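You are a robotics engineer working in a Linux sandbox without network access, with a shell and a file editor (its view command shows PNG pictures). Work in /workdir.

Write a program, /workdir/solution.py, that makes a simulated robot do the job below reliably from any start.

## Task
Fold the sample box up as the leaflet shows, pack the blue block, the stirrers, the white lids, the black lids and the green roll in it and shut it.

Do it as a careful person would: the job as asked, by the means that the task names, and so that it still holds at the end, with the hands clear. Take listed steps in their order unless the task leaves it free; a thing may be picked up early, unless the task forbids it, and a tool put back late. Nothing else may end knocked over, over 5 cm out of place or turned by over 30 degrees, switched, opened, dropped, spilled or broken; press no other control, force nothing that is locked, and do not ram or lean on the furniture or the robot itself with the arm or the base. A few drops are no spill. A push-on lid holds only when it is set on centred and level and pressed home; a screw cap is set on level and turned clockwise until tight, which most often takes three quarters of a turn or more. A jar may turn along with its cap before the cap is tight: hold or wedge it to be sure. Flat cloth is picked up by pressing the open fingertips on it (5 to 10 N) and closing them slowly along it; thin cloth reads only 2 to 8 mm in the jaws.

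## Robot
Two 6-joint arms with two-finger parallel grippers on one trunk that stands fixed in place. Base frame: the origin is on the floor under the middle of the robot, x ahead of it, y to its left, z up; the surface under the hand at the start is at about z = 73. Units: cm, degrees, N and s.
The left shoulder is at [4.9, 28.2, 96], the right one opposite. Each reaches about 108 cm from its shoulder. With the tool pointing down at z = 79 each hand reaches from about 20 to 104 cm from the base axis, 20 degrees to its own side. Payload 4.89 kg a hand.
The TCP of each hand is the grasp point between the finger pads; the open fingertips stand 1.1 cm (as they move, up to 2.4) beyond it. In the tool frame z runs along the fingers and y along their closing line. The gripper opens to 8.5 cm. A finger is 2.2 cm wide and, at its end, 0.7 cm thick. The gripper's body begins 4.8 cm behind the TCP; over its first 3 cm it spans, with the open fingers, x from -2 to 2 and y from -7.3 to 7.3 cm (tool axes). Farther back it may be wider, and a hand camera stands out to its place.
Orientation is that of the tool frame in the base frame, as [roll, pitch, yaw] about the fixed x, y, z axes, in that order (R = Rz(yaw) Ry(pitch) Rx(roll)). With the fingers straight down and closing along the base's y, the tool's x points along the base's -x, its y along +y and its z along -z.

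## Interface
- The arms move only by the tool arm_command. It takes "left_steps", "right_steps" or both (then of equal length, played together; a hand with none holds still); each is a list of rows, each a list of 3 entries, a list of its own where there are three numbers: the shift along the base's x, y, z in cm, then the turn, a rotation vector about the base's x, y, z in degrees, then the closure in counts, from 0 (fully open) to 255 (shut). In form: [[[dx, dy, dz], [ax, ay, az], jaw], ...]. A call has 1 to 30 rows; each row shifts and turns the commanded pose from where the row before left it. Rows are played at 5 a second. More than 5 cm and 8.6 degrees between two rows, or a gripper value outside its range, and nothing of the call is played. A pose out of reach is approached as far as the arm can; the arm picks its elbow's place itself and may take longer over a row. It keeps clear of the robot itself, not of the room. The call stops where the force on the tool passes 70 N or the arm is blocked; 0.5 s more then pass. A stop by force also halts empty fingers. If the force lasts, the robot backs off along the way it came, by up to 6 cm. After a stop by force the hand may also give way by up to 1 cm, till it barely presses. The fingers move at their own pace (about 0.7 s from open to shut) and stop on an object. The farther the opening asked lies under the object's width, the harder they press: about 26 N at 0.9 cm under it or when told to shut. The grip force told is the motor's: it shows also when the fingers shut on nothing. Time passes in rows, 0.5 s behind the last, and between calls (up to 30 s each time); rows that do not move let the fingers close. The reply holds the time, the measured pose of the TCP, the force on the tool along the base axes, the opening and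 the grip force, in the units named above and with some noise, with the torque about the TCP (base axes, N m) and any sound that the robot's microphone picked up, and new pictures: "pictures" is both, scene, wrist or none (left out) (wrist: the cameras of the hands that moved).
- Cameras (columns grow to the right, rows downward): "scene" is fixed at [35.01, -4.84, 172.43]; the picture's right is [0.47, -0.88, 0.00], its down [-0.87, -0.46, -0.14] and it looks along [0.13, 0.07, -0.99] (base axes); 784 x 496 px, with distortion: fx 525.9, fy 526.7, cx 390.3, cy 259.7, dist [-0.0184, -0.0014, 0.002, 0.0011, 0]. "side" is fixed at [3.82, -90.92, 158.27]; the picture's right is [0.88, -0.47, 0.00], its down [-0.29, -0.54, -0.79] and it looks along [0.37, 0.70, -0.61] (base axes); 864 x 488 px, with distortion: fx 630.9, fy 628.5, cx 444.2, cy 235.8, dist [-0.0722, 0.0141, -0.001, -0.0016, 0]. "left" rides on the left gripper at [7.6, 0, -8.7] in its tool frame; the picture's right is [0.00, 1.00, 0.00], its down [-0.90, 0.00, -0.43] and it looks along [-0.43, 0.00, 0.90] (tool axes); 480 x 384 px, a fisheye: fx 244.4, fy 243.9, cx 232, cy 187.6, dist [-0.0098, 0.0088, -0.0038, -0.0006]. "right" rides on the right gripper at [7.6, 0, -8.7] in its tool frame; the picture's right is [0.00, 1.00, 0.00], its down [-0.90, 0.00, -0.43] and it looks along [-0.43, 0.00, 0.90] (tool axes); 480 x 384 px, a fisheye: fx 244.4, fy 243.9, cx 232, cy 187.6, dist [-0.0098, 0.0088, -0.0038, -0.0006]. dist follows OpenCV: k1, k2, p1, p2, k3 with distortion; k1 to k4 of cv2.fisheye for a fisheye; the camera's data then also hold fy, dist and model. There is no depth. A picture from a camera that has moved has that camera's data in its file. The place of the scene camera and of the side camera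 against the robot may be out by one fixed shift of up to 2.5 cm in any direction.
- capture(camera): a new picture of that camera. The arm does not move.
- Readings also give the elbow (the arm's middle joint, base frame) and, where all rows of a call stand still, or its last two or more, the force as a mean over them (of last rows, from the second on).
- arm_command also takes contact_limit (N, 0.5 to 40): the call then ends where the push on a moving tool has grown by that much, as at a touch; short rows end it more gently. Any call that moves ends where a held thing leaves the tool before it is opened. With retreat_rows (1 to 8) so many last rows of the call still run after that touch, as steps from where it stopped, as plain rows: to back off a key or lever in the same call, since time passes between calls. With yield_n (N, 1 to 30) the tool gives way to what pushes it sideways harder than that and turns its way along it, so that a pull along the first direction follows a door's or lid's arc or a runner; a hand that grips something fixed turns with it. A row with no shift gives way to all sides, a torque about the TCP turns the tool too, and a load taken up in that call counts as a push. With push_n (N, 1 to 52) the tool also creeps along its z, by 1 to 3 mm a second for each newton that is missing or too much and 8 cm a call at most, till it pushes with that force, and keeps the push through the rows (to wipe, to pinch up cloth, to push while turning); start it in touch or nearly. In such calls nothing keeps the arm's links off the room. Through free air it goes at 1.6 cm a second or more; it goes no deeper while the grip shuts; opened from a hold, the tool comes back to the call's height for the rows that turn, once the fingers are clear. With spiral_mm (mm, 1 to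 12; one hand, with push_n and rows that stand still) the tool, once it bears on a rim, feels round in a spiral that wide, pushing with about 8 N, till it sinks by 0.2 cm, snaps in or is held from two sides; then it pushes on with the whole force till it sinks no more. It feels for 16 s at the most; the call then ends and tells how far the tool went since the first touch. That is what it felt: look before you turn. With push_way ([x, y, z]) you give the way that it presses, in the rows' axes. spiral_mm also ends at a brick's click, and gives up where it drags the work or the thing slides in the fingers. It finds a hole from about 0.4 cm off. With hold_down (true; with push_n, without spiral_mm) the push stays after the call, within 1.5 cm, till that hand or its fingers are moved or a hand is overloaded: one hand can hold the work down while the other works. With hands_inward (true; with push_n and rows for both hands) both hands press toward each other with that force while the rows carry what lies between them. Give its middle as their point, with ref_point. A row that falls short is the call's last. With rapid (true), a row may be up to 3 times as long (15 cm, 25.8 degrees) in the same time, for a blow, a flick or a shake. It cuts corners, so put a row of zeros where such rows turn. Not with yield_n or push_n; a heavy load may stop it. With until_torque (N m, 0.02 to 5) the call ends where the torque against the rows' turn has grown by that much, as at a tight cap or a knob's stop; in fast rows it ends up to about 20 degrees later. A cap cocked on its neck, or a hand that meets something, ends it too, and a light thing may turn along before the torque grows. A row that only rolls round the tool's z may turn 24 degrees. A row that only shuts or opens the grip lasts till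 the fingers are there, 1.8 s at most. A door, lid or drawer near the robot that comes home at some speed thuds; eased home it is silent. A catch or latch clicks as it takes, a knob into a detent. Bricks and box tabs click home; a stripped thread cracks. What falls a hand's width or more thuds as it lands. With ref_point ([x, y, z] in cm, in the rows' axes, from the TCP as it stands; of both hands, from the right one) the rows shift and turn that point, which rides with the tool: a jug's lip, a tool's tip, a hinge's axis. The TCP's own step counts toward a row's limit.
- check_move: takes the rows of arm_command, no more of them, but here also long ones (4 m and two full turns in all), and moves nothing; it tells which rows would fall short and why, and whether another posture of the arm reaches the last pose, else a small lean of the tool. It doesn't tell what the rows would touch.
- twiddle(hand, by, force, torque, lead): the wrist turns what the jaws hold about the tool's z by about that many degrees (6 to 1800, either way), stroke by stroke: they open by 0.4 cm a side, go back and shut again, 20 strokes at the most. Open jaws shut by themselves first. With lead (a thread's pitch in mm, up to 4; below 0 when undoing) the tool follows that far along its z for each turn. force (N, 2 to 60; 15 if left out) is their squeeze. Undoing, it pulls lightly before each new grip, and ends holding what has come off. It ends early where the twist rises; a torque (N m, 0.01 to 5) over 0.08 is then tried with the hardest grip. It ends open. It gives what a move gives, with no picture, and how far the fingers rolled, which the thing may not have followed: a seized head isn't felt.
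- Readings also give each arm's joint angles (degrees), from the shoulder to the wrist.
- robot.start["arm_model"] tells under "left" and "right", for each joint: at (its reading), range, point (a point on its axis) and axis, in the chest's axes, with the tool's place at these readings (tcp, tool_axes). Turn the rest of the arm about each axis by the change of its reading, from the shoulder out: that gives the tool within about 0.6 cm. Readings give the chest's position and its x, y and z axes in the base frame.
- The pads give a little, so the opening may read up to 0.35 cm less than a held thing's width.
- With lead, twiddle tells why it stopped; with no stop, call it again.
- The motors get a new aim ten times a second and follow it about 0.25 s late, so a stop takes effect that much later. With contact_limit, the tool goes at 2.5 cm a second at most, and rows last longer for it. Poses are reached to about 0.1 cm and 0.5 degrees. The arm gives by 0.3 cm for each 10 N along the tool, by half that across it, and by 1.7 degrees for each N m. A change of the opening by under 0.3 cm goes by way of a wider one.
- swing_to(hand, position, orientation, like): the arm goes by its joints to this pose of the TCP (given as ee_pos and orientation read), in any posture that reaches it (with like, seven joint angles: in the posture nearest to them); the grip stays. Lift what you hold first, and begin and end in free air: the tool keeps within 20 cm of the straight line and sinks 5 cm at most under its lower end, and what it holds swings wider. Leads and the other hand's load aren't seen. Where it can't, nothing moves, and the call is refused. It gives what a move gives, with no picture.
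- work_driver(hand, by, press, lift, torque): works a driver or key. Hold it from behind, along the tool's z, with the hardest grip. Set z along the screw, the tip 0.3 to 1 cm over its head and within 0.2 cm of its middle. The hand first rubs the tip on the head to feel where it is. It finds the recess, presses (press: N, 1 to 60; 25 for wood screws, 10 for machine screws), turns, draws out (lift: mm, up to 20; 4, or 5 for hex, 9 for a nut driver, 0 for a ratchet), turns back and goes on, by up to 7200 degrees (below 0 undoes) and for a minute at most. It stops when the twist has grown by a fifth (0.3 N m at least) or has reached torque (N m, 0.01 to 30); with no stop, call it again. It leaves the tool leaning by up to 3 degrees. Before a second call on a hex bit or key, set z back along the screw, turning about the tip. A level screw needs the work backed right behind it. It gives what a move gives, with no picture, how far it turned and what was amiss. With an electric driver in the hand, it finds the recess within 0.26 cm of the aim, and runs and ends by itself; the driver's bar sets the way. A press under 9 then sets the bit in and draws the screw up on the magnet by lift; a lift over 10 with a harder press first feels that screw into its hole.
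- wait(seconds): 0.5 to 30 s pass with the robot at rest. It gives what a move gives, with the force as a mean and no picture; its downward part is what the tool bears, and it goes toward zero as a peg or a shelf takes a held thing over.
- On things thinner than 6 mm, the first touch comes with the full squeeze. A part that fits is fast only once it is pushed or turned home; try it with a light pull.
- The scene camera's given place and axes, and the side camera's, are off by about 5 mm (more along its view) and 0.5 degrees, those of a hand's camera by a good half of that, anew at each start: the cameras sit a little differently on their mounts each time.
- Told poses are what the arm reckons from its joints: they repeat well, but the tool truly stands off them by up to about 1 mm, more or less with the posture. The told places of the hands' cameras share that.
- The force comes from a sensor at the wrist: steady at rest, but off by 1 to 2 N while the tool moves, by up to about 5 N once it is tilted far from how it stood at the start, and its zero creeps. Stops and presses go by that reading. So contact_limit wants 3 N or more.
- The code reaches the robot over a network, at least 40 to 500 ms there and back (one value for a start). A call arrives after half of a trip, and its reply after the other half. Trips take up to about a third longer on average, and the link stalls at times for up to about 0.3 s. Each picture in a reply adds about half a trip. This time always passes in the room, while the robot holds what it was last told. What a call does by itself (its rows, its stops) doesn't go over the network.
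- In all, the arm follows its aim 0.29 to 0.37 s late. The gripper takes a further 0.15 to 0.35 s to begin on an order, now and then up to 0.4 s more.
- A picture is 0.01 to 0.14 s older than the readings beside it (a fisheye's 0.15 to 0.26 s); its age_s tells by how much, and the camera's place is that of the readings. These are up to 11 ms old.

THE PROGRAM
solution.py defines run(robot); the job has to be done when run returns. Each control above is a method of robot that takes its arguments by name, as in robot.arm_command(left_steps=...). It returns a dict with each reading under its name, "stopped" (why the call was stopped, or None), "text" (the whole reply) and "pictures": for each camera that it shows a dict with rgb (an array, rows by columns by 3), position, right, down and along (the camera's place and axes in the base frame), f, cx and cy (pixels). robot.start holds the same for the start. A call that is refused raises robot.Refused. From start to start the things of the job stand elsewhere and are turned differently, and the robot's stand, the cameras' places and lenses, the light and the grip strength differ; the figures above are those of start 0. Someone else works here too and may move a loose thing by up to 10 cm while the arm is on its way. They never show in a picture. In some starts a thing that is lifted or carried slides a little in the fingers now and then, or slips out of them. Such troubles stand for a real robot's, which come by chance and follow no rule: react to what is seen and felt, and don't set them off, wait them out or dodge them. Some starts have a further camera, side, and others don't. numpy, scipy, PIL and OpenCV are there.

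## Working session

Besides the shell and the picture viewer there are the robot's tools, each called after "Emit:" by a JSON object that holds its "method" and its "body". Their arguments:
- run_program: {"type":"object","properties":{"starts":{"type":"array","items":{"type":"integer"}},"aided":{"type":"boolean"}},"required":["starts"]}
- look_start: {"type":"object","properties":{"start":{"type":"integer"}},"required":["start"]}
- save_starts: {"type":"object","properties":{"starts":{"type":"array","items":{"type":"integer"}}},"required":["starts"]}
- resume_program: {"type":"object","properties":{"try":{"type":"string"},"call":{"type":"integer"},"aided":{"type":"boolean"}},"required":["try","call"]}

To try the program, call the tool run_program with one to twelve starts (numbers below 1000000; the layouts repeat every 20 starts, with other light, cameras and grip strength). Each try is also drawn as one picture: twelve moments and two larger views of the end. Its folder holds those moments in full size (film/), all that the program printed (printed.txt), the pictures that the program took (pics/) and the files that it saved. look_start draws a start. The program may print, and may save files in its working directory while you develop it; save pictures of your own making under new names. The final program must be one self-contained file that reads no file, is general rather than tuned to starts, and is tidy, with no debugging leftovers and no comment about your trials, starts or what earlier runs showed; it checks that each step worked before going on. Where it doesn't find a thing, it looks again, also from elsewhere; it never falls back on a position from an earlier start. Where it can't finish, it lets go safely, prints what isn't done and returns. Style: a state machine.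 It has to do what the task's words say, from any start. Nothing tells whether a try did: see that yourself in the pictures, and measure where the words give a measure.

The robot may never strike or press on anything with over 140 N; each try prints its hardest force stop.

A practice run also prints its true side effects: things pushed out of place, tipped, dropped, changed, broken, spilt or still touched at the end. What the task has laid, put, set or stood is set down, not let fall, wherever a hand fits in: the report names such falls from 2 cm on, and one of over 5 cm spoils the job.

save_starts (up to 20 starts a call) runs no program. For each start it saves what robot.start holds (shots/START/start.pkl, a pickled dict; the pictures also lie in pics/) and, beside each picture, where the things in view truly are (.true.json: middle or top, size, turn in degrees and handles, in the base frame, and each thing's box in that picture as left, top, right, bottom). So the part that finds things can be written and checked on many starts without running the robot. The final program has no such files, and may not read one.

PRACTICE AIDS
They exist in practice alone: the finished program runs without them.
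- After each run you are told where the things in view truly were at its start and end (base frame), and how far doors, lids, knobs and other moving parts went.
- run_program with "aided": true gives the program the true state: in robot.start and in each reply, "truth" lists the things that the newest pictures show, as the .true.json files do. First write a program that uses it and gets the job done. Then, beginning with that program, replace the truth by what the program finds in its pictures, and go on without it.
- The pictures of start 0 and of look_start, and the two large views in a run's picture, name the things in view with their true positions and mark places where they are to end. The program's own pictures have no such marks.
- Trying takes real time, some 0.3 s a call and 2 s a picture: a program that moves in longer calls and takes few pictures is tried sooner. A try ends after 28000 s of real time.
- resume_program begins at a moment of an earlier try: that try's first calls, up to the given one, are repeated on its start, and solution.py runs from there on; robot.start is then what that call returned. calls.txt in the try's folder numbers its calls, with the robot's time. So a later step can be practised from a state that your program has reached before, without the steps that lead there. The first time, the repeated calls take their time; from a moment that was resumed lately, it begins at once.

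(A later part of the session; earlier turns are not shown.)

```bash
cd /workdir && cat dev/p3_model.py dev/p4_view.py
```

```text
def side_name(side):
    return "left" if side > 0 else "right"


def cut_pattern():
    """The blank's panels as name: (parent, a point of the crease, the way out from it, outline)."""
    def both(half):
        return half + [(u, -v) for u, v in reversed(half)]

    panels = {
        "floor": (None, (0, 0), (1, 0), both([(-END_U, SIDE_V), (END_U, SIDE_V)])),
        "front wall": ("floor", (-END_U, 0), (-1, 0), both([(-12.36, SIDE_V), (-END_U, SIDE_V)])),
        "wall top": ("front wall", (-12.36, 0), (-1, 0), both([(-13.05, LID_V), (-12.36, LID_V)])),
        "inner wall": ("wall top", (-13.05, 0), (-1, 0),
                       both([(-17.6, 3.4), (-17.9, 3.9), (-17.9, 6.7), (-17.6, 7.2), (-17.6, LID_V), (-13.05, LID_V)])),
        "back wall": ("floor", (END_U, 0), (1, 0), both([(END_U, SIDE_V), (LID_U, SIDE_V)])),
        "lid": ("back wall", (LID_U, 0), (1, 0), both([(LID_U, LID_V), (FLAP_U, LID_V)])),
        "flap": ("lid", (FLAP_U, 0), (1, 0), both([(FLAP_U, 8.8), (FLAP_U + FLAP, 7.6)])),
    }
    for side in (1, -1):
        name, top = side_name(side), SIDE_V + WALL
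        halves = {
            "side": ("floor", (0, SIDE_V), (0, 1), [(-EAR_U, SIDE_V), (EAR_U, SIDE_V), (EAR_U, top), (-EAR_U, top)]),
            "front ear": (name + " side", (-EAR_U, 0), (-1, 0),
                          [(-EAR_U, 10.0), (-EAR_U, 14.16), (-11.3, 14.16), (-13.36, 13.1), (-13.36, 10.0)]),
            "back ear": (name + " side", (EAR_U, 0), (1, 0),
                         [(EAR_U, 10.0), (EAR_U, 14.16), (10.8, 14.16), (12.76, 13.1), (12.76, 10.0)]),
            "wing": ("lid", (0, LID_V), (0, 1),
                     [(13.0, LID_V), (26.0, LID_V), (24.5, LID_V + WING), (17.2, LID_V + WING), (14.5, 11.55), (13.4, 10.3)]),
        }
        for part, (parent, crease, out, outline) in halves.items():
            mirror = np.array([1, side])
            panels[f"{name} {part}"] = (parent, crease * mirror, out * mirror, outline * mirror)
    return panels


def rim_of(outline):
    """Points along a flat panel's rim, and the way out of the panel at each."""
    corners = np.array([[u, v, MID] for u, v in outline])
    rim, out = [], []
    for a, b in zip(corners, np.roll(corners, -1, 0)):
        count = max(1, round(np.linalg.norm(b - a) / 0.6))
        rim += [a + (b - a) * k / count for k in range(count)]
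        normal = np.cross(b - a, [0, 0, 1]) / np.linalg.norm(b - a)
        out += [normal * np.sign(normal @ (a - corners.mean(0)))] * count
    return np.array(rim), np.array(out)


PANELS = cut_pattern()
RIMS = {name: rim_of(outline) for name, (_, _, _, outline) in PANELS.items()}
Panel = namedtuple("Panel", "rim out normal")


def folded(angles):
    """The panels in the box's frame, with the creases bent by these angles."""
    places, panels = {None: (np.eye(3), np.zeros(3))}, {}
    for name, (parent, crease, (out_u, out_v), _) in PANELS.items():
        bend, pivot = turn(angles.get(name, 0.0) * np.array([out_v, -out_u, 0])), np.array([*crease, MID])
        axes, shift = places[parent]
        axes, shift = places[name] = (axes @ bend, shift + axes @ (pivot - bend @ pivot))
        rim, out = RIMS[name]
        panels[name] = Panel(rim @ axes.T + shift, out @ axes.T, axes[:, 2])
    return panels


class Item:
    """A thing to pack, round or oblong along its own x.

    Its marks are (colour, from, to) along or out from its middle, the outermost first; it is known by a match of `sure`.
    Its slot is its place (u, v, turn) on the box's floor, which leaves room for the fingers.
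    """

    def __init__(self, name, size, marks, sure, slot):
        self.name, self.sure, self.slot = name, sure, np.array(slot, float)
        self.length, self.width, self.height = size
        self.round = self.length == self.width
        self.marks = [(colour, self.patch(near, far)) for colour, near, far in marks]
        self.pose = None

    def patch(self, near, far):
        if self.round:
            flat = [(r * cos(a), r * sin(a)) for r in (near, far) for a in np.arange(0, 360, 30) + 40 * r]
        else:
            flat = [(sign * u, v * self.width)
                    for sign in (1, -1) for u in np.linspace(near, far, 4) for v in (-0.36, 0, 0.36)]
        return np.c_[flat, np.full(len(flat), self.height)]

    def outline(self, margin=0.0, z=0.0):
        """Points round the item and the way out at each."""
        if self.round:
            out = np.array([[cos(a), sin(a), 0] for a in range(0, 360, 10)])
            return out * (self.width / 2 + margin) + [0, 0, z], out
        half = np.array([self.length / 2, self.width / 2, 0])
        out = np.repeat([[1, 0, 0], [0, 1, 0], [-1, 0, 0], [0, -1, 0]], 9, 0)
        along = np.tile(np.linspace(-0.9, 0.9, 9), 4)[:, None] * np.cross([0, 0, 1], out)
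        return (out + along) * half + margin * out + [0, 0, z], out

    def distance(self, points):
        """How far points in the item's own frame are from it, seen from above; below 0 within it."""
        if self.round:
            return np.linalg.norm(points[..., :2], axis=-1) - self.width / 2
        return block_distance(points[..., :2], np.array([[-self.length, -self.width], [self.length, self.width]]) / 2)


def packing_list():
    return [Item("blue block", (6.5, 4.0, 1.6), [("blue", 0.5, 2.9)], 0.8, (-2.1, -0.6, 17)),
            Item("stirrers", (9.0, 2.3, 1.7), [("sticks", 2.3, 4.1), ("yellow", 0.3, 1.2)], 0.6, (-1.5, 4.9, 35)),
            Item("white lids", (5.4, 5.4, 1.7), [("white", 2.15, 2.35), ("white", 0.7, 1.5)], 0.85, (-0.7, -5.7, 111)),
            Item("black lids", (5.4, 5.4, 1.7), [("black", 2.15, 2.35), ("black", 0.7, 1.5)], 0.85, (3.8, 3.2, 165)),
            Item("green roll", (4.5, 4.5, 1.7), [("green", 1.9, 2.05), ("white", 0.9, 1.2)], 0.8, (4.3, -3.4, 7))]


def ramp(value, low, high):
    return np.clip((value - low) / (high - low), 0, 1)


def tones(rgb):
    """Warmth, greenness and lightness; the first two don't change with shade."""
    red, green, blue = np.moveaxis(np.log(rgb + 4), -1, 0)
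    return np.stack([red - blue, green - (red + blue) / 2, (red + green + blue) / 3], -1)


def gripper_blocks(width):
    """Blocks that wrap the gripper, in its tool frame."""
    tip, half = tip_reach(width), width / 2
    spans = [((-1.3, 1.3), (half - 0.2, half + 1.1), (tip - 4, tip + 0.2)),
             ((-1.6, 1.6), (half - 0.2, half + 3.3), (tip - 6, tip - 2.6)),
             ((-2.2, 2.2), (min(half, 1.0) - 1, 7.4), (-7.5, tip - 5.2))]
    return [np.array(list(itertools.product(*span))) * [1, sign, 1] for span in spans for sign in (1, -1)]


class View:
    """A hand camera's picture. The mount is the camera's own small shift and turn from its told place."""

    def __init__(self, name, picture, mount, grippers=()):
        self.name, self.picture, self.mount = name, picture, mount
        self.axes = np.array([picture["right"], picture["down"], picture["along"]], float).T
        self.position = np.array(picture["position"], float)
        self.rgb = cv2.GaussianBlur(picture["rgb"].astype(np.float32), (0, 0), 0.6)
        self.tones = tones(cv2.GaussianBlur(self.rgb, (0, 0), 0.7))
        self.clear = np.ones(self.rgb.shape[:2], np.float32)
        rows, columns = np.indices(self.clear.shape)
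        self.clear[np.hypot(columns - picture["cx"], rows - picture["cy"]) > picture["f"]] = 0
        for tcp, axes, width in grippers:
            for block in gripper_blocks(width):
                self.hide(tcp + block @ axes.T)

    def hide(self, corners):
        edges = np.concatenate([np.linspace(a, b, 4) for a, b in itertools.combinations(corners, 2)])
        edges = edges[(edges - self.position) @ self.axes[:, 2] > 0.5]
        if len(edges) > 2:
            cv2.fillConvexPoly(self.clear, cv2.convexHull(self.project(edges).round().astype(np.int32)), 0)

    def project(self, points, mount=None):
        mount, p = self.mount if mount is None else mount, self.picture
        x, y, z = np.moveaxis(((points - self.position) @ self.axes - mount[:3]) @ turn(mount[3:]), -1, 0)
        r = np.hypot(x, y) + 1e-9
        angle = np.minimum(np.arctan2(r, z), 1.5)
        scale = angle * np.polyval([*p["dist"][::-1], 1], angle ** 2) / r
        return np.stack([p["f"] * x * scale + p["cx"], p["fy"] * y * scale + p["cy"]], -1)

    @staticmethod
    def read(image, pixels):
        """The image at these pixels, and 0 outside it."""
        flat = pixels.reshape(-1, 2).astype(np.float32)
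        padded = np.vstack([flat, np.zeros((1024 - len(flat) % 1024, 2), np.float32)]).reshape(-1, 1024, 2)
        values = cv2.remap(image, padded, None, cv2.INTER_LINEAR)
        return values.reshape(-1, *image.shape[2:])[:len(flat)].reshape(pixels.shape[:-1] + image.shape[2:])

    def table_tone(self):
        """The table's warmth and greenness: it is the less green of the two warm things that fill the work area."""
        grid = np.array(list(itertools.product(range(24, 72), range(-24, 25), [TABLE_Z])))
        pixels = self.project(grid)
        seen = self.read(self.tones, pixels)[self.read(self.clear, pixels) > 0.99]
        seen = seen[(seen[:, 0] > np.percentile(seen[:, 0], 80) - 0.2) & (seen[:, 2] > 3.2)]
        low, high = np.percentile(seen[:, 1], [8, 92])
        return np.median(seen[seen[:, 1] <= max((low + high) / 2, low + 0.03)], 0)[:2]

    def classify(self, table_tone):
        """Maps, from 0 to 1, of how much each pixel looks like table, card and the items' colours."""
        warm, green = self.tones[..., 0] - table_tone[0], self.tones[..., 1] - table_tone[1]
        wood = ramp(abs(warm - 0.05), 0.3, 0.2) * ramp(abs(green), 0.05, 0.025)
        lit = (wood > 0.8) & (self.clear > 0) & (self.tones[..., 2] > 3.2)
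        light = self.tones[..., 2] - (np.median(self.tones[..., 2][lit]) if lit.sum() > 500 else 4.4)
        grey = ramp(warm, -0.16, -0.26) * ramp(warm, -0.7, -0.55) * ramp(green, 0.1, 0.06)
        shade = tones(self.rgb)[..., 2]
        stripes = cv2.GaussianBlur(abs(shade - cv2.GaussianBlur(shade, (0, 0), 2.5)), (0, 0), 2.0)
        cream = ramp(green, 0.015, 0.04) * ramp(warm, -0.42, -0.3) * ramp(light, -0.9, -0.5)
        maps = {
            "table": wood * ramp(light, -1.1, -0.8) * ramp(light, 0.65, 0.45),
            "card": ramp(green, 0.025, 0.055) * ramp(green, 0.24, 0.17) * ramp(warm, -0.27, -0.17) * ramp(light, -1.7, -1.3),
            "sticks": cv2.GaussianBlur(cream, (0, 0), 1.0) * ramp(stripes, 0.015, 0.035),
            "blue": ramp(warm, -0.48, -0.62) * ramp(green, 0.14, 0.08) * ramp(light, -1.3, -1.0),
            "white": grey * ramp(light, 0.25, 0.5),
            "black": np.maximum(grey * ramp(light, 0.72, 0.52), ramp(light, -0.8, -1.1)),
            "green": ramp(green, 0.07, 0.15) * ramp(warm, -0.1, -0.25),
            "yellow": ramp(green, 0.14, 0.22) * ramp(warm, 0.15, 0.35),
        }
        maps["ground"] = np.maximum(maps["table"], maps["card"])
        self.maps = {key: value.astype(np.float32) for key, value in maps.items()}
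        return self

    def vote(self, colour, points):
        """1 where the points have that colour, -1 where they have another, 0 where they aren't seen."""
        return self.read((2 * self.maps[colour] - 1) * self.clear, self.project(points))

    def mask_of(self, outlines):
        mask = np.zeros_like(self.clear)
        for outline in outlines:
            cv2.fillPoly(mask, [(16 * self.project(outline)).round().astype(np.int32)], 1, shift=4)
        return mask
```

```bash
cd /workdir && cat dev/p6_rig.py
```

```text
WORK_AREA = (50.0, 0.0, 0.0)
TRAY_VIEW, LID_VIEW = 5.0, 20.0  # the u from which the hands look
SURE_SHARE = 0.5  # so much of the box's outline has to be seen


class Scene:
    """What the hand cameras have shown: the box's pose and creases, and the items' poses."""

    def __init__(self, arms):
        self.arms = arms
        self.mounts = {hand: np.zeros(6) for hand in HANDS}
        self.table_tones = {}
        self.views, self.wide_views = [], []
        self.pose, self.level, self.angles = None, TABLE_Z, {}
        self.items = packing_list()

    @property
    def box(self):
        return Frame(*self.pose[:2], self.level, self.pose[2])

    def take(self, hands=HANDS):
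        grippers = [(*self.arms.pose(hand), self.arms.opening(hand)) for hand in HANDS]
        self.views = []
        for hand in hands:
            view = View(hand, self.arms.capture(hand), self.mounts[hand], grippers)
            if hand not in self.table_tones:
                self.table_tones[hand] = view.table_tone()
            self.views.append(view.classify(self.table_tones[hand]))

    def find_box(self, shapes):
        """Searches for the box in each of its possible shapes; returns whether it was found."""
        where = (WORK_AREA, 24, 180) if self.pose is None else (self.pose, 12, 40)
        fits = [fit_box(self.views, angles, search_box(self.views, angles, *where), LOOSE) for angles in shapes]
        fit = max(fits, key=lambda one: one.share)
        if fit.share >= SURE_SHARE:
            self.pose = fit.pose
        return fit.share >= SURE_SHARE

    def best_fit(self, shapes):
        return max((fit_box(self.views, angles, self.pose, TIGHT) for angles in shapes), key=lambda fit: fit.share)

    def follow_box(self, shapes):
        """Updates the box's pose from the newest views; returns how far it has moved."""
        before, fit = self.pose, self.best_fit(shapes)
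        if fit.share >= SURE_SHARE:
            self.pose = fit.pose
        elif not self.find_box(shapes):
            raise Failed("the box is out of sight")
        return np.linalg.norm((self.pose - before) * [1, 1, 0.2])

    def read_creases(self, angles, names):
        """Takes over the angles, with the named creases as near to them as the views allow."""
        for name in names:
            angles = {**angles, name: np.clip(angles.get(name, 0), *crease_range(self.views, angles, self.pose, name))}
        fitted = self.best_fit([angles]).angles
        self.angles = {**angles, **{name: fitted[name] for name in names}}

    def level_at(self, place):
        u, v, _ = self.box.to_local([*place[:2], 0])
        return CARD if abs(u) < END_U and abs(v) < SIDE_V else 0.0

    def others(self, item):
        return [other for other in self.items if other is not item and other.pose is not None]

    def spot(self, item, around, shift):
        """Looks for an item round a place and takes over its pose; returns whether it was seen."""
        taken = [other.pose[:2] for other in self.others(item) if other.width == item.width]
        found = [(*search_item(view, item, around, shift, self.level_at(around), taken), view) for view in self.views]
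        pose, match, view = max(found, key=lambda one: one[1] - 0.005 * np.linalg.norm(one[2].position[:2] - one[0][:2]))
        seen = match >= item.sure - (0.15 if shift < 4 else 0.0)
        if seen:
            item.pose = fit_item(view, item, pose, self.level_at(pose))
        return seen

    def follow_item(self, item, shift=12):
        if item.pose is not None and (self.spot(item, item.pose, 1.8) or self.spot(item, item.pose, shift)):
            return True
        return item.pose is None and self.spot(item, WORK_AREA, 42)

    def spot_inside(self, item):
        there = item.pose is not None and self.level_at(item.pose) and self.spot(item, item.pose, 1.8)
        return there or self.spot(item, self.pose, 8)

    def local_outline(self, item, margin=0.0):
        """The u and v of points round the item."""
        return self.box.to_local(placed(item.outline(margin)[0], item.pose)).T[:2]

    def bare(self, points, views):
        """Whether one of the views shows nothing but table or card at each of the points."""
        return np.max([view.vote("ground", points) for view in views], 0) > 0.2

    def obstacles(self, item):
        """Points on the box's raised panels and on the other items."""
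        points = [placed(panel.rim[panel.rim[:, 2] > 0.8], self.pose) for panel in folded(self.angles).values()]
        points += [placed(other.outline(0.0, other.height)[0], other.pose) for other in self.others(item)]
        return np.vstack(points + [[0, 0, 0]])


class Rig:
    """Both hands, moved in the box's frame. A hand goes by its side of the box: +1 is the left, seen from the front."""

    def __init__(self, robot):
        self.arms = Arms(robot)
        self.scene = Scene(self.arms)
        self.holder = None
        self.felt_table = False

    @property
    def toward_robot(self):
        """The heading along the box that points toward the robot."""
        return 180 if cos(self.scene.pose[2]) > 0 else 0

    @property
    def front_side(self):
        """The side of the hand that is nearer to the box's front; the other one works at the lid."""
        _, y, yaw = self.scene.pose
        leftward = FRONT_U * sin(yaw) - 0.4 * y * (cos(yaw) > 0)
        return 1 if leftward * cos(yaw) > 0 else -1

    def hand(self, side):
        return "left" if side * cos(self.scene.pose[2]) > 0 else "right"

    def tip(self, side):
        return self.scene.box.to_local(self.arms.tip(self.hand(side)))

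    def felt(self, side):
        return self.arms.force(self.hand(side)) @ self.scene.box.axes

    def play(self, frame, tracks, **options):
        """Moves the named hands. Only a touch that was asked for may end the move early."""
        if self.holder in tracks:
            self.arms.unpress(self.holder)
            self.holder = None
        stopped = self.arms.move(frame, tracks, **options)
        if stopped and ("contact_limit" not in options or "left the tool" in stopped):
            raise Failed(stopped)

    def move(self, tracks, **options):
        self.play(self.scene.box, {self.hand(side): ways for side, ways in tracks.items()}, **options)

    def go(self, side, *ways, **options):
        self.move({side: list(ways)}, **options)

    def press(self, side, newtons):
        self.arms.settle(self.hand(side))
        self.arms.press(self.hand(side), newtons)
        self.holder = self.hand(side)

    def above(self, hand, frame, height=HIGH, widen=0.0):
        """The waypoint straight above a hand."""
        x, y, z = frame.to_local(self.arms.tip(hand))
        width = min(OPEN, self.arms.width[hand] + widen)
        return Way([x, y, max(z, height)], frame.axes.T @ self.arms.aim[hand][1], width, 3.0)

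    def rise(self, side, height=HIGH):
        return self.above(self.hand(side), self.scene.box, height)

    def withdraw(self):
        """Loosens both grips and lifts both hands straight up."""
        table = Frame(0, 0, TABLE_Z, 0)
        for hand in HANDS:
            loose = self.above(hand, table, 0.0, widen=3.0)
            loose.rest = 4
            self.play(table, {hand: [loose, self.above(hand, table, widen=3.0)]})

    def overlook(self, x=50.0, y=19.0, look=True):
        """Takes both hands high over the work area."""
        table = Frame(0, 0, TABLE_Z, 0)
        self.play(table, {hand: [self.above(hand, table), Way([x, y * side, 34], facing(90 * side), OPEN, 4.8, rest=2)]
                          for hand, side in zip(HANDS, (1, -1))})
        if look:
            self.scene.take()
            self.scene.wide_views = self.scene.views

    def look(self, u=TRAY_VIEW, v=7.5, heading=None):
        """Takes a picture with each hand from above its side of the box."""
        self.move({side: [self.rise(side), Way([u, v * side, HIGH], facing(90 * side if heading is None else heading),
                                               OPEN, 4.8, rest=2)] for side in (1, -1)})
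        self.scene.take()

    def park(self, side):
        self.go(side, self.rise(side), Way([0, 26 * side, HIGH + 3], facing(90 * side), OPEN, 4.8))

    def look_inside(self, side):
        """Takes a picture from close above the box's floor."""
        u, axes = 0.3 - 5 * cos(self.toward_robot), facing(self.toward_robot)
        self.park(-side)
        self.go(side, self.rise(side), Way([u, 0, HIGH], axes, OPEN, 4.8), Way([u, 0, 10], axes, OPEN, rest=2))
        self.scene.take([self.hand(side)])

    def confirm_box(self, side):
        """Looks with one hand whether the box still is where the other has taken hold of it."""
        self.scene.take([self.hand(side)])
        if self.scene.follow_box([self.scene.angles]) > 0.7:
            raise Failed("the box has moved")

    def pin(self, side, path, axes, newtons, worker):
        """One open hand comes down a path and presses on the box; the other goes above its work."""
        ways = [Way([u, v * side, z], axes, OPEN) for u, v, z in [(*path[0][:2], HIGH), *path]]
        self.move({side: ways[:2], -side: [worker]})
        self.go(side, *ways[2:], contact_limit=15)
        if self.tip(side)[2] > 1.6:
            raise Failed("something lies under the holding hand")
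        self.press(side, newtons)
        if not self.felt_table:
            self.scene.level += self.tip(side)[2] - 0.38
            self.felt_table = True

    def hold_floor(self, side, u, v, worker, newtons=26, axes=None):
        axes = facing(90 * side, 10) if axes is None else axes
        self.pin(side, [(u, v, 5.5), (u, v, CARD + 0.4)], axes, newtons, worker)
        self.confirm_box(-side)

    def hold_lid(self, side, worker):
        """Presses the lid flat with one finger and the floor with the other."""
        path = [(END_U + 8.3 * cos(a) - 4.6, 2.0, CARD + 0.3 + 8.3 * sin(a)) for a in (42, 28, 14, 0)]
        self.pin(side, path, facing(90 * side, 10), 45, worker)
        self.scene.angles = {**self.scene.angles, "back wall": 2, "lid": 0}
        self.confirm_box(-side)

    def hold_side(self, side, worker):
        """One hand pinches a side wall from above; the other goes above its work. Returns the pinch's waypoint."""
        def astride(z, width, step=4.0, rest=0):
            return Way([-2.5, SIDE_V * side, z], facing(self.toward_robot), width, step, rest=rest)

        self.move({side: [astride(HIGH, OPEN), astride(6.5, 3.5)], -side: [worker]})
        self.go(side, astride(3.0, 3.5), contact_limit=8)
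        if self.tip(side)[2] > 3.6:
            raise Failed("the holding hand met something")
        pinch = astride(3.0, 0, 0.8, rest=4)
        self.go(side, pinch)
        self.confirm_box(-side)
        return pinch
```

```bash
cd /workdir && cat dev/p7_fold.py
```

```text
def bite(rig, side, corner, out, length, newtons):
    """Sets the fingertips on the table beside an edge and pushes on it; returns the reach at which they push so hard."""
    rig.go(side, corner(length + 0.7, 2.5, 4.0))
    rig.go(side, corner(length + 0.7, 0.6, 1.0), corner(length + 0.7, -0.12, 0.5, 1), contact_limit=15)
    if rig.tip(side)[2] > 0.5:
        raise Failed("something lies beside the edge")
    reach, z = length - newtons / 30, GIVE * rig.felt(side)[2] - 0.14
    for _ in range(5):
        rig.go(side, corner(reach, z, 0.5, 1))
        missing = newtons - rig.felt(side) @ out
        reach -= missing / 30
        if missing < 4 or missing < 0.3 * newtons and reach < length - newtons / 20:
            return reach
    raise Failed("the fingers found no edge to lift")


def bend_flap(rig, side, name, hinge, heading, length, angle, axes, width):
    """Lifts a flat flap by friction on its edge, gets under it and bends it far enough over for its spring-back."""
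    out = np.array([cos(heading), sin(heading), 0])

    def corner(reach, z, step=1.0, rest=0):
        return Way(np.array([*hinge, z]) + reach * out, axes, width, step, -PAD_HALF * out, rest)

    if rig.scene.angles.get(name, 0) < 8:
        tight = bite(rig, side, corner, out, length, 16)
        lift = [corner((tight + a / 400) * cos(a), (tight + a / 400) * sin(a)) for a in range(8, 65, 8)]
    else:
        lift = [corner(length + 0.6, 6.0, 4.0)]
    radius = length - 1.2
    under = [corner(length + 0.6, 0.9 * length + 0.4, 2.0), corner(length + 0.6, 0.5, 2.0)]
    up = [corner(length * cos(a) + 0.1, max(0.5, length * sin(a) - 1.2)) for a in (25, 37, 49, 61, 75)]
    over = [corner(radius * cos(a) + MID * sin(a), radius * sin(a) + MID - MID * cos(a)) for a in np.linspace(90, angle, 7)]
    over[-1].rest = 5
    back = [corner(-0.7 * radius, 0.7 * radius + 0.3, 1.5), corner(0, radius + 0.3, 1.5), corner(length * 0.6, 8, 3.0)]
    rig.go(side, *lift, *under, *up, *over, *back)


def fold_side(rig, side):
    axes = facing(90 * side)
    rig.hold_floor(-side, 0.0, 2.5, Way([0, 16.2 * side, HIGH], axes, OPEN))
    bend_flap(rig, side, side_name(side) + " side", (0, side * SIDE_V), 90 * side, WALL, 168, axes, OPEN)


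def fold_wing(rig, side):
    axes = facing(90 * side)
    rig.hold_lid(-side, Way([20.8, 15 * side, HIGH], axes, OPEN))
    rig.go(side, Way([20.8, 15 * side, 9], axes, 0))
    bend_flap(rig, side, side_name(side) + " wing", (20.8, side * LID_V), 90 * side, WING, 176, axes, 0)


def fold_lid_flap(rig):
    side, axes = -rig.front_side, facing(rig.toward_robot)
    rig.hold_lid(-side, Way([29, 4.5 * side, HIGH + 2], axes, OPEN))
    rig.go(side, Way([32.3, 4.5 * side, 9], axes, 0))
    bend_flap(rig, side, "flap", (FLAP_U + 0.05, 4.5 * side), 0, FLAP + 0.05, 145, axes, 0)


def fold_ear(rig, side, end):
    """Sweeps an ear round with the inner finger, then pinches it to its side wall."""
    axes, width, z = facing(rig.toward_robot), 5.0, 2.5

    def inner(along, inward, z, step=1.4):
        point = [end * (EAR_U + along), side * (SIDE_V - inward), z]
        return Way(point, axes, width, step, [0, -side * (width + PAD_THICK) / 2, 0])

    rig.hold_floor(-side, -0.5 * end + 0.5, 2.2, inner(1.8, -4.2, HIGH, 4.0))
    sweep = [inner(3.9 * cos(a), 3.9 * sin(a), z) for a in range(-60, 121, 20)]
    gap = 2.2 if end < 0 else 1.25
    pinch = [end * (EAR_U - 3.0), side * (SIDE_V + CARD - gap / 2), z]
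    rig.go(side, inner(1.8, -4.2, 6, 4.0), inner(1.8, -4.2, z, 2.0), *sweep, Way(pinch, axes, width, 1.0),
           Way(pinch, axes, gap, rest=5))
    rig.go(side, Way(pinch, axes, width, rest=4), *sweep[:-4:-1], inner(0.7, 3.9, 8, 2.5))


def lift_wall(rig, end):
    """Lifts the front or the back wall by friction on its side edge, so that it stays off the table."""
    side = -end * rig.front_side
    holder_u, width, newtons, angle, dodge = (-1.0, 1.5, 26, 72, 0.0) if end < 0 else (2.4, 0.6, 23, 54, 0.6)
    out = np.array([0, side, 0.0])

    def edge(reach, z, step=1.0, rest=0, a=0):
        axes = facing(90 * side, dodge * max(a - 30, 0), 180)
        pad = -PAD_HALF * out + (width + PAD_THICK) / 2 * axes[:, 1] * np.sign(axes[0, 1])
        return Way([end * (END_U + 4.3 * cos(a)), side * reach, z + 4.3 * sin(a)], axes, width, step, pad, rest)

    rig.hold_floor(-side, holder_u, 1.8, Way([end * 12, 12 * side, HIGH], facing(90 * side), OPEN), newtons=50)
    rig.go(side, edge(SIDE_V + 0.7, 9, 4.0))
    tight = bite(rig, side, edge, out, SIDE_V, newtons)
    arc = [edge(tight, 0, 0.7, 3 * (a == angle), a) for a in range(9, angle + 1, 9)]
    rig.go(side, *arc, edge(SIDE_V + 1.0, 0, 1.0, a=angle), edge(SIDE_V + 6.0, 0.5, 3.0, a=angle))


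def roll_front(rig):
    """Pushes the front wall up, rolls its inner wall over the ears and presses the tabs home."""
    side, camera = rig.front_side, np.sign(rig.toward_robot - 90)

    def behind(inward, z, width, turned=0, step=1.5, rest=0):
        reach = PAD_HALF * sin(turned) + (width / 2 + PAD_THICK) * cos(turned)
        return Way([inward - END_U - reach, 2 * side, z], facing((90 + camera * turned) * side), width, step, rest=rest)

    def astride(inward, z, width, step=0.8, rest=0):
        return Way([inward - END_U, 2 * side, z], facing(90 * side), width, step, rest=rest)

    rig.hold_floor(-side, 3.5, 1.5, Way([-15, 2 * side, HIGH], facing((90 + camera * 80) * side), OPEN), 30, facing(0, 18))
    rig.arms.heard = ""
    up = [behind(-10.2 * cos(a) - 0.1, 10.2 * sin(a) - 2.2 + a / 100, 0, min(80, 140 - 1.8 * a)) for a in range(22, 78, 11)]
    over = [behind(0.1 + 4.3 * sin(a), 4.9 + 4.0 * cos(a) + a / 200, OPEN, step=1.2) for a in range(0, 91, 15)]
    down = [behind(4.3, 3.6, OPEN, step=0.7), behind(4.35, 3.2, 6.5, step=0.6), behind(4.35, 2.8, 4.0, step=0.6, rest=1),
            behind(4.35, 0.6, 4.0, step=0.8, rest=1)]
    rig.go(side, behind(-10.6, 10, 0, 80, 4.0), behind(-10.4, 1.4, 0, 80, 2.5), *up, behind(-2.0, 8.8, OPEN), *over, *down)
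    rig.go(side, astride(1.2, 0.7, 3.0, 0.3), astride(0.8, 0.8, 2.2, 0.3), astride(0.35, 1.2, 0.0, 0.2, rest=3))
    rig.go(side, astride(0.35, 0.7, 0.0, 0.3, rest=1))
    rig.go(side, astride(0.35, 0.9, 3.7, rest=3), astride(0.35, 7, 3.7, 2.5), astride(0.7, 7, 0, rest=3))
    for z in (4.5, 4.3, 4.1):
        rig.go(side, astride(0.7, 5.6, 0), astride(0.7, z, 0, 0.3, rest=2))
        if "click" in rig.arms.heard:
            break


def pusher(side, v, u, z, step=1.8, rest=0):
    """The shut fingers behind the lid, by the edge that faces the box's front."""
    return Way([u, v * side, z], facing(90 * side, 15), 0, step, [-PAD_THICK, 0, 0], rest)


def raise_back(rig):
    """Pushes the back wall, with the lid on it, up against the ears and lets it come back."""
    side, reach = -rig.front_side, FLAP_U + FLAP + 0.2 - END_U

    def behind(a):
        return pusher(side, 5, END_U + reach * cos(a) + MID, max(2.0, reach * sin(a) - 2.2))

    rig.hold_floor(-side, 0.0, 4.0, Way([24, 7 * side, HIGH + 2], facing(90 * side, 15), OPEN), axes=facing(-90 * side, 15))
    rig.go(side, pusher(side, 5, 31.3, HIGH, 4.0), pusher(side, 5, 31.3, 2.3, 3.0), *map(behind, range(12, 93, 8)),
           *map(behind, range(80, 31, -12)), pusher(side, 5, 29, 20, 3.0))


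def prop_lid(rig):
    """Takes a wing as a handle and swings the lid up, so that it stays off the table."""
    side, start = -rig.front_side, rig.scene.angles["back wall"]

    def handle(a, width, clear=0.0, step=1.6, rest=0):
        axes = rot_y(-a) @ facing(rig.toward_robot, 12, 0)
        point = [END_U, side * (LID_V - 0.1), MID] + rot_y(-a) @ [12.6, 0, 1.2]
        return Way(point - clear * axes[:, 2], axes, width, step, rest=rest)

    rig.hold_side(-side, handle(start, OPEN, HIGH - 2, 4.0))
    rig.go(side, handle(start, 4.0, 4.5, 4.0))
    rig.go(side, handle(start, 4.0), contact_limit=10)
    rig.go(side, handle(start, 0, rest=5), *[handle(a, 0) for a in np.linspace(start, 58, 8)[1:]],
           *[handle(a, 0) for a in (50, 42, 34, 28)], handle(28, 3.0, rest=4), handle(28, 3.0, 6, 2.5))
    rig.withdraw()


def shut_lid(rig):
    """One hand pins the front wall and guides the flap in behind it; the other swings the lid over."""
    side, angles = -rig.front_side, rig.scene.angles
    wall, bent = angles["back wall"], angles.get("lid", 0)
    guide = rot_x(15 * side) @ facing(180, 12)

    def post(z, step=4.0, u=-6.5):
        return Way([u, -6 * side, z], guide, 0, step, [PAD_HALF, 0, 0])

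    def behind(a, clear=0.0, z=None, step=1.6):
        length = FLAP_U - LID_U + 0.2
        height = WALL * sin(a) + length * sin(a + bent) - 1.8 if z is None else z
        return pusher(side, 3, END_U + WALL * cos(a) + length * cos(a + bent) + MID + clear, max(2.0, height), step)

    def on_lid(a, step=1.6, rest=0):
        return pusher(side, 3, END_U - 12 * cos(a) + MID * sin(a), WALL + MID + 12 * sin(a) + MID * cos(a), step, rest)

    rig.move({-side: [post(HIGH), post(7.5)], side: [rig.rise(side, 22), behind(wall - 4, 1.5, 22, 4.0)]})
    rig.go(-side, post(5.5), contact_limit=15)
    rig.press(-side, 20)
    if abs(rig.tip(-side)[2] - 4.9) > 0.7:
        raise Failed("the guiding hand missed the front wall")
    rig.go(side, behind(wall - 4, 1.5, step=3.0), *map(behind, np.linspace(wall, 90 - bent, 8)),
           *map(on_lid, range(85, 39, -9)))
    rig.go(side, on_lid(32), on_lid(24), on_lid(16), on_lid(8), contact_limit=25)
    if rig.tip(side)[2] > 7.3:
        raise Failed("the lid met something")
    rig.go(-side, post(6.0, 1.0, -7.2), post(9, 2.0, -12))
    rig.go(side, on_lid(0, 0.5), on_lid(-2, 0.3, rest=4), contact_limit=25)
    rig.go(side, on_lid(6, 0.5))


def room_lacking(rig, end):
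    """How far the box has to slide away from one of its ends before the fingers can work there."""
    scene, edge = rig.scene, FRONT_U if end < 0 else FLAP_U + FLAP
    if end * cos(scene.pose[2]) < 0:
        return 21.0 - scene.box.to_base([edge, 0, 0])[0]
    for gap in np.arange(0.8, 4.0, 0.2):
        line = scene.box.to_base([[edge + end * gap, v, 0] for v in np.linspace(-7, 7, 15)])
        if scene.bare(line, scene.views).mean() < 0.8:
            return 4.2 - gap
    return 0.0


def slide_box(rig, shift):
    """Slides the box along its own u, by one of its side walls."""
    side, scene = -rig.front_side, rig.scene
    pinch = rig.hold_side(side, Way([5, -12 * side, HIGH], facing(-90 * side), OPEN))
    scene.pose = np.array([*scene.box.to_base([shift, 0, 0])[:2], scene.pose[2]])
    rig.go(side, pinch)
    rig.withdraw()
```

```bash
cd /workdir && cat dev/p9_job.py dev/dbg.py dev/e10.py
```

```text
ATTEMPTS = 4
SURVEY_PLACES = ((50, 19), (40, 12), (58, 24))
LOCKED = {"left side": 90, "right side": 90, "left front ear": 90, "right front ear": 90, "wall top": 90, "inner wall": 90}

# A fold is done when its crease rests at `least` or more. `likely` are the angles to which the card springs back,
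# `along` those that follow from it and `missed` those that are likely when it went wrong.
# The hands need `zone` (least u, greatest u, half width) free of items, and room beyond the box's `end`;
# they look at the fold from `view`.
Fold = namedtuple("Fold", "name action arguments crease least likely along missed zone end view",
                  defaults=({}, {}, (0, 0, 0), 0, TRAY_VIEW))
Pack = namedtuple("Pack", "name item view", defaults=(TRAY_VIEW,))


def packing_step(item):
    return Pack(f"pack the {item.name}", item)


def leaflet_plan(items):
    plan = []
    for side, name in ((-1, "right"), (1, "left")):
        plan.append(Fold(f"fold the {name} side up", fold_side, (side,), f"{name} side", 72, {f"{name} side": 82},
                         {f"{name} front ear": -32, f"{name} back ear": -32}, zone=(-5.6, 5.6, 17.9)))
    for side, name in ((1, "left"), (-1, "right")):
        plan.append(Fold(f"fold the {name} front ear in", fold_ear, (side, -1), f"{name} front ear", 60,
                         {f"{name} front ear": 85}))
    plan.append(Fold("lift the front wall", lift_wall, (-1,), "front wall", 14, {"front wall": 25},
                     zone=(-15.0, 0.0, 13.3), end=-1))
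    plan.append(Fold("roll the front wall over", roll_front, (), "front wall", 80, {"front wall": 90}, LOCKED,
                     {"front wall": 45, "wall top": 40, "inner wall": 30}, zone=(-21.3, 0.0, 9.9)))
    for side, name in ((-1, "right"), (1, "left")):
        plan.append(Fold(f"fold the {name} back ear in", fold_ear, (side, 1), f"{name} back ear", 60,
                         {f"{name} back ear": 91}))
    plan.append(Fold("lift the back wall", lift_wall, (1,), "back wall", 6, {"back wall": 12},
                     zone=(8.0, 31.0, 14.6), end=1, view=LID_VIEW))
    plan.append(Fold("raise the back wall", raise_back, (), "back wall", 24, {"back wall": 33},
                     missed={"back wall": 16, "lid": 20}, zone=(8.0, 35.0, 9.5), view=LID_VIEW))
    for side, name in ((-1, "right"), (1, "left")):
        plan.append(Fold(f"fold the {name} wing up", fold_wing, (side,), f"{name} wing", 70, {f"{name} wing": 92},
                         zone=(19.0, 22.6, 16.6), view=LID_VIEW))
    plan.append(Fold("fold the lid's flap up", fold_lid_flap, (), "flap", 56, {"flap": 76},
                     zone=(8.0, 35.0, 9.5), view=LID_VIEW))
    plan += [packing_step(item) for item in items]
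    plan.append(Fold("lift the lid", prop_lid, (), "back wall", 16, {"back wall": 25}, view=LID_VIEW))
    plan.append(Fold("shut the lid", shut_lid, (), "lid", 84, {"lid": 90}, {"back wall": 90, "flap": 90},
                     {"back wall": 36, "lid": 30}))
    return plan


class State(Enum):
    SURVEY = auto()
    CHOOSE = auto()
    FIND_ITEM = auto()
    CLEAR_WAY = auto()
    MAKE_ROOM = auto()
    FOLD = auto()
    CHECK_FOLD = auto()
    PACK = auto()
    CHECK_PACK = auto()
    RECOVER = auto()
    FINISH = auto()
    END = auto()


class Job:
    """The state machine: each state is the method of its name and returns the next state."""

    def __init__(self, robot):
        self.refused = robot.Refused
        self.rig = Rig(robot)
        self.scene = self.rig.scene
        self.todo = leaflet_plan(self.scene.items)
        self.packed = []
        self.tries = Counter()
        self.unchecked = None
        self.set_in = False

    @property
    def step(self):
        return self.todo[0]

    def run(self):
        state = State.SURVEY
        while state is not State.END:
            try:
                state = getattr(self, state.name.lower())()
            except (Failed, self.refused) as trouble:
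                print(f"{state.name}: {trouble}")
                state = State.END if state is State.FINISH else State.RECOVER
        for step in self.todo:
            print(f"Not done: {step.name}")
        if not self.todo:
            print("The box is folded, packed and shut.")

    def may_try(self, what, times=ATTEMPTS):
        """Counts one more try of something in the present step."""
        self.tries[self.step.name, what] += 1
        return self.tries[self.step.name, what] <= times

    def shapes(self):
        """The creases' angles as they may be now."""
        angles = self.scene.angles
        if self.unchecked is not State.CHECK_FOLD:
            return [angles]
        shapes = [{**angles, **self.step.likely, **self.step.along}, angles]
        return shapes + [{**angles, **self.step.missed}] if self.step.missed else shapes

    def zones(self):
        return [step.zone for step in self.todo if isinstance(step, Fold)]

    def in_the_way(self):
        return [item for item in self.scene.items
                if item.pose is not None and in_zones(*self.scene.local_outline(item, 0.2), self.zones())]

    def survey(self):
        """Finds the box from high above; the first time it also shows how the cameras sit on their mounts."""
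        scene, first = self.scene, self.scene.pose is None
        for place in SURVEY_PLACES:
            self.rig.overlook(*place)
            if scene.find_box(self.shapes()):
                break
        else:
            raise Failed("the box is out of sight")
        if first:
            self.rig.look(v=13, heading=self.rig.toward_robot)
            scene.pose = fit_box(scene.wide_views + scene.views, {}, scene.pose, LOOSE, calibrate=True).pose
            scene.views = scene.wide_views
        for item in scene.items:
            if item not in self.packed and not scene.follow_item(item):
                item.pose = None
                scene.follow_item(item)
        return self.unchecked or State.CHOOSE

    def choose(self):
        if not self.todo:
            return State.FINISH
        if isinstance(self.step, Pack):
            state = State.FIND_ITEM if self.step.item.pose is None else State.PACK
            return state if self.may_try(state) else State.FINISH
        if self.in_the_way() and self.may_try(State.CLEAR_WAY):
            return State.CLEAR_WAY
        if self.step.end and room_lacking(self.rig, self.step.end) > 0.4 and self.may_try(State.MAKE_ROOM, 2):
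            return State.MAKE_ROOM
        return State.FOLD if self.may_try(State.FOLD) else State.FINISH

    def find_item(self):
        """Looks for the item in the box, then from several places high above."""
        self.rig.look_inside(self.rig.front_side)
        if not self.scene.spot_inside(self.step.item):
            for place in SURVEY_PLACES:
                self.rig.overlook(*place)
                if self.scene.follow_item(self.step.item):
                    break
        return State.CHOOSE

    def look_round(self):
        self.rig.look(self.step.view)
        self.scene.follow_box(self.shapes())
        for item in self.scene.items:
            if item not in self.packed:
                self.scene.follow_item(item)

    def clear_way(self):
        move_aside(self.rig, self.in_the_way()[0], self.zones())
        self.look_round()
        return State.CHOOSE

    def make_room(self):
        slide_box(self.rig, -self.step.end * room_lacking(self.rig, self.step.end))
        self.look_round()
        return State.CHOOSE

    def fold(self):
        self.unchecked = State.CHECK_FOLD
        self.step.action(self.rig, *self.step.arguments)
        return State.CHECK_FOLD

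    def check_fold(self):
        scene, step = self.scene, self.step
        self.look_round()
        done, *others = self.shapes()
        self.unchecked = None
        scene.read_creases(done, step.likely)
        if scene.angles[step.crease] >= step.least:
            self.todo.pop(0)
        else:
            scene.read_creases(scene.best_fit(others).angles, step.missed or step.likely)
            print(f"CHECK_FOLD: the {step.crease} rests at {scene.angles[step.crease]:.0f} degrees")
        return State.CHOOSE

    def pack(self):
        self.unchecked, self.set_in = State.CHECK_PACK, False
        carrier = Carrier(self.rig, self.step.item)
        carrier.approach()
        carrier.put_into_slot()
        self.set_in = True
        return State.CHECK_PACK

    def check_pack(self):
        """The newest item has to be set in at its slot, or after some tries anywhere inside; the others have to be inside."""
        scene, item = self.scene, self.step.item
        self.look_round()
        self.rig.look_inside(self.rig.front_side)
        self.unchecked = None
        inside = [one for one in (*self.packed, item) if scene.spot_inside(one) and is_inside(scene, one)]
        tried = self.tries[self.step.name, State.PACK]
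        if item in inside and (tried >= ATTEMPTS - 1 or self.set_in and is_at_slot(scene, item)):
            self.packed.append(self.todo.pop(0).item)
        else:
            print(f"CHECK_PACK: no {item.name} at the right place in the box")
        self.todo[:0] = [packing_step(one) for one in self.packed if one not in inside]
        self.packed = [one for one in self.packed if one in inside]
        return State.CHOOSE

    def recover(self):
        if not self.may_try(State.RECOVER, 2 * ATTEMPTS):
            return State.FINISH
        self.rig.withdraw()
        return State.SURVEY

    def finish(self):
        if self.todo:
            self.rig.withdraw()
        self.rig.overlook(look=False)
        return State.END


def run(robot):
    Job(robot).run()


import pickle, time, traceback, base64
np.set_printoptions(suppress=True, precision=2)
def LOG(*a):
    with open('log.txt', 'a') as f: print(*a, file=f)
SHORT={'right side':'RS','left side':'LS','right front ear':'RFE','left front ear':'LFE','right back ear':'RBE','left back ear':'LBE','front wall':'FW','wall top':'WT','inner wall':'IW','back wall':'BW','lid':'LID','lid flap':'FLAP','right lid wing':'RW','left lid wing':'LW'}
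MINE={**SHORT,'flap':'FLAP','right wing':'RW','left wing':'LW'}
DBG = {'n': 0, 'job': None, 'truth': {}, 'takes': 0, 'tag': ''}
def note_truth(r):
    for t in r.get('truth', []): DBG['truth'][t['name']] = t
def truth_line(r):
    o = []; d = {}
    for t in r.get('truth', []):
        if t['name'] == 'sample box': o.insert(0, f"box{t['centre']} yaw{wrap(t['yaw']+90):.1f} tilt{t['tilt']}")
        elif 'now' in t and t['name'][11:] in SHORT: d[SHORT[t['name'][11:]]] = t['now']
    return ' '.join(o + [f'{k}={d[k]:.0f}' for k in SHORT.values() if k in d and abs(d[k]) > 1.5])
class Spy:
    def __init__(s, robot, start=None):
        s.r = robot; s.start = start or robot.start; s.Refused = robot.Refused; note_truth(robot.start)
    def __getattr__(s, name):
        def call(**kw):
            r = getattr(s.r, name)(**kw); DBG['n'] += 1; sc = DBG['job'].scene; note_truth(r)
            F = sc.box if sc.pose is not None else Frame(0, 0, 73, 0)
            o = f"  [{DBG['n']}]"
            if name == 'capture': o += f" SEE {kw['camera']} " + truth_line(r)
            elif name == 'check_move': o += ' check ' + ('SHORT' if 'fall short' in r['text'] else 'ok')
            else:
                o += f" t={r['t']}" + (' cl' if 'contact_limit' in kw else '') + (' press' if 'push_n' in kw else '')
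                for h in HANDS:
                    R = Rotation.from_euler('xyz', r[h+'_orientation'], degrees=True).as_matrix(); w = r[h+'_grip_width']
                    p = F.to_local(np.array(r[h+'_ee_pos']) + R[:, 2]*tip_reach(min(w, OPEN))); f = np.array(r[h+'_ft_force']) @ F.axes
                    if h+'_steps' in kw or name != 'arm_command': o += f" | {h[0].upper()} {p[0]:.2f},{p[1]:.2f},{p[2]:.2f} F{f[0]:.0f},{f[1]:.0f},{f[2]:.0f} w{w:.2f}"
                    elif abs(f[2]) > 4: o += f" | {h[0]} {f[2]:.0f}N"
                o += ' ' + ' '.join(l[:160] for l in r['text'].split('\n') if not l.startswith(('t:', 'left_', 'right_', 'chest', 'left joints', 'right joints')))
            if DBG.get('verbose') and name == 'arm_command': o += ' :: ' + truth_line(r)
            LOG(o)
            return r
        return call
_take = Scene.take
def take(self, hands=HANDS):
    _take(self, hands)
    DBG['takes'] += 1
    pickle.dump(dict(n=DBG['n'], tag=DBG['tag'], pictures={v.name: v.picture for v in self.views},
                     grippers=[(*self.arms.pose(h), self.arms.opening(h)) for h in HANDS], truth=dict(DBG['truth']),
                     pose=self.pose, level=self.level, angles=self.angles, mounts=self.mounts, tones=self.table_tones,
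                     items={i.name: i.pose for i in self.items}), open(f"take_{DBG['n']:03d}.pkl", 'wb'))
Scene.take = take
_fit_box = fit_box
def fit_box(views, angles, pose, spread, calibrate=False):
    F = _fit_box(views, angles, pose, spread, calibrate); p, q = F.pose, F.share
    t = DBG['truth'].get('sample box'); e = ''
    if t: e = f"err {np.array([*(p[:2]-t['centre'][:2]), wrap(p[2]-t['yaw']-90)])}"
    LOG(f"    fit {'L' if spread is LOOSE else 'T'} {p} share {q:.2f} {e} " + ' '.join(f'{MINE[k]}={v:.0f}' for k, v in F.angles.items() if v not in (0, 90) and 'ear' not in k))
    return F
_crease_range = crease_range
def crease_range(views, angles, pose, name):
    r = _crease_range(views, angles, pose, name); LOG(f"    crease {MINE[name]} {r[0]}..{r[1]}"); return r
_spot = Scene.spot
def spot(self, item, around, shift):
    r = _spot(self, item, around, shift); t = DBG['truth'].get(item.name); e = ''
    if r and t: e = f"err {item.pose[:2]-t['centre'][:2]}" + ('' if item.round else f" {wrap(2*(item.pose[2]-t['yaw']))/2:.0f}")
    if r and self.level_at(item.pose): e += f' at {self.box.to_local([*item.pose[:2], 0])[:2]} {wrap(2 * (item.pose[2] - self.pose[2])) / 2:.0f}'
    if (r and shift > 4) or len(self.views) == 1: LOG(f"    spot {item.name} r{shift} {'seen' if r else 'NOT SEEN'} {item.pose} {e}")
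    return r
Scene.spot = spot
def snapshot(job):
    sc, rig = job.scene, job.rig
    return dict(mounts=sc.mounts, tones=sc.table_tones, pose=sc.pose, level=sc.level, angles=sc.angles,
                items=[i.pose for i in sc.items], slots=[i.slot for i in sc.items], todo=[s.name for s in job.todo], packed=[i.name for i in job.packed],
                holder=rig.holder, felt=rig.felt_table, aim=rig.arms.aim, width=rig.arms.width, n=DBG['n'],
                reading={k: v for k, v in rig.arms.reading.items() if k not in ('pictures', 'truth')}, start=DBG['start'])
class DevJob(Job):
    STOP = None
def _wrap_state(state):
    name = state.name.lower()
    def method(self):
        DBG['tag'] = state.name + ' ' + (self.step.name if self.todo else '')
        if state is State.CHOOSE:
            pickle.dump(snapshot(self), open(f"state_{DBG['n']:03d}.pkl", 'wb'))
            if self.todo and self.step.name == self.STOP: return State.END
        else: LOG(f"== {DBG['tag']} (after call {DBG['n']}, cpu {time.process_time():.0f})")
        if state is State.SURVEY and DBG.get('resume'):
            DBG['resume'] = False; self.scene.take(); self.scene.wide_views = self.scene.views; return State.CHOOSE
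        try: return getattr(Job, name)(self)
        except (Failed, self.refused) as e:
            LOG(f"!! {type(e).__name__} {e}"); raise
    setattr(DevJob, name, method)
for _s in State:
    if _s is not State.END: _wrap_state(_s)
def dev_run(robot, blob=None, stop=None):
    S = min(pickle.loads(base64.b64decode(blob)), key=lambda S: np.abs(np.subtract(S['reading']['left_ee_pos'], robot.start['left_ee_pos'])).sum() + abs(S['reading']['t'] - robot.start['t']) / 10) if blob else None
    DBG['start'] = S['start'] if S else {k: v for k, v in robot.start.items() if k not in ('pictures', 'truth')}
    job = DBG['job'] = DevJob(Spy(robot, DBG['start'])); job.STOP = stop
    if S:
        sc, rig = job.scene, job.rig
        sc.mounts, sc.table_tones, sc.pose, sc.level, sc.angles = S['mounts'], S['tones'], S['pose'], S['level'], S['angles']
        for i, p in zip(sc.items, S['items']): i.pose = p
        job.todo = job.todo[[s.name for s in job.todo].index(S['todo'][0]):]; job.packed = [i for i in sc.items if i.name in S['packed']]
        rig.holder, rig.felt_table, rig.arms.aim, rig.arms.width, rig.arms.reading = S['holder'], S['felt'], S['aim'], S['width'], S['reading']
        DBG['n'] = S['n']; DBG['resume'] = True
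    try: job.run()
    except SystemExit: pass
    except Exception:
        LOG(traceback.format_exc()); print(traceback.format_exc())
    LOG(f"== END t={job.rig.arms.reading['t']} calls {DBG['n']} cpu {time.process_time():.0f}")

def SEE(rig, *cams):
    for c in cams:
        try: rig.arms.robot.capture(camera=c)
        except rig.arms.robot.Refused: pass

def roll_front(rig):
    side, camera = rig.front_side, np.sign(rig.toward_robot - 90)
    def behind(inward, z, width, turned=0, step=1.5, rest=0):
        reach = PAD_HALF * sin(turned) + (width / 2 + PAD_THICK) * cos(turned)
        return Way([inward - END_U - reach, 2 * side, z], facing((90 + camera * turned) * side), width, step, rest=rest)
    def astride(inward, z, width, step=0.8, rest=0):
        return Way([inward - END_U, 2 * side, z], facing(90 * side), width, step, rest=rest)
    rig.hold_floor(-side, 3.5, 1.5, Way([-15, 2 * side, HIGH], facing((90 + camera * 80) * side), OPEN), 30, facing(0, 18))
    DBG['verbose'] = True
    up = [behind(-10.2 * cos(a) - 0.1, 10.2 * sin(a) - 2.2 + a / 100, 0, min(80, 140 - 1.8 * a)) for a in range(22, 78, 11)]
    over = [behind(0.1 + 4.3 * sin(a), 4.9 + 4.0 * cos(a) + a / 200, OPEN, step=1.2) for a in range(0, 91, 15)]
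    down = [behind(4.3, 3.6, OPEN, step=0.7), behind(4.35, 3.2, 6.5, step=0.6), behind(4.35, 2.8, 4.0, step=0.6, rest=1),
            behind(4.35, 0.6, 4.0, step=0.8, rest=1)]
    W = rig.hand(side)
    rig.go(side, behind(-10.6, 10, 0, 80, 4.0), behind(-10.4, 1.4, 0, 80, 2.5), *up, behind(-2.0, 8.8, OPEN), over[0])
    SEE(rig, W)
    for ways in (over[1:3], over[3:5], over[5:], down[:1], down[1:2], down[2:3], down[3:], [astride(1.2, 0.7, 3.0, 0.3)], [astride(0.8, 0.8, 2.2, 0.3)], [astride(0.35, 1.2, 0.0, 0.2, rest=3)]):
        rig.go(side, *ways); SEE(rig, W)
    raise SystemExit
```

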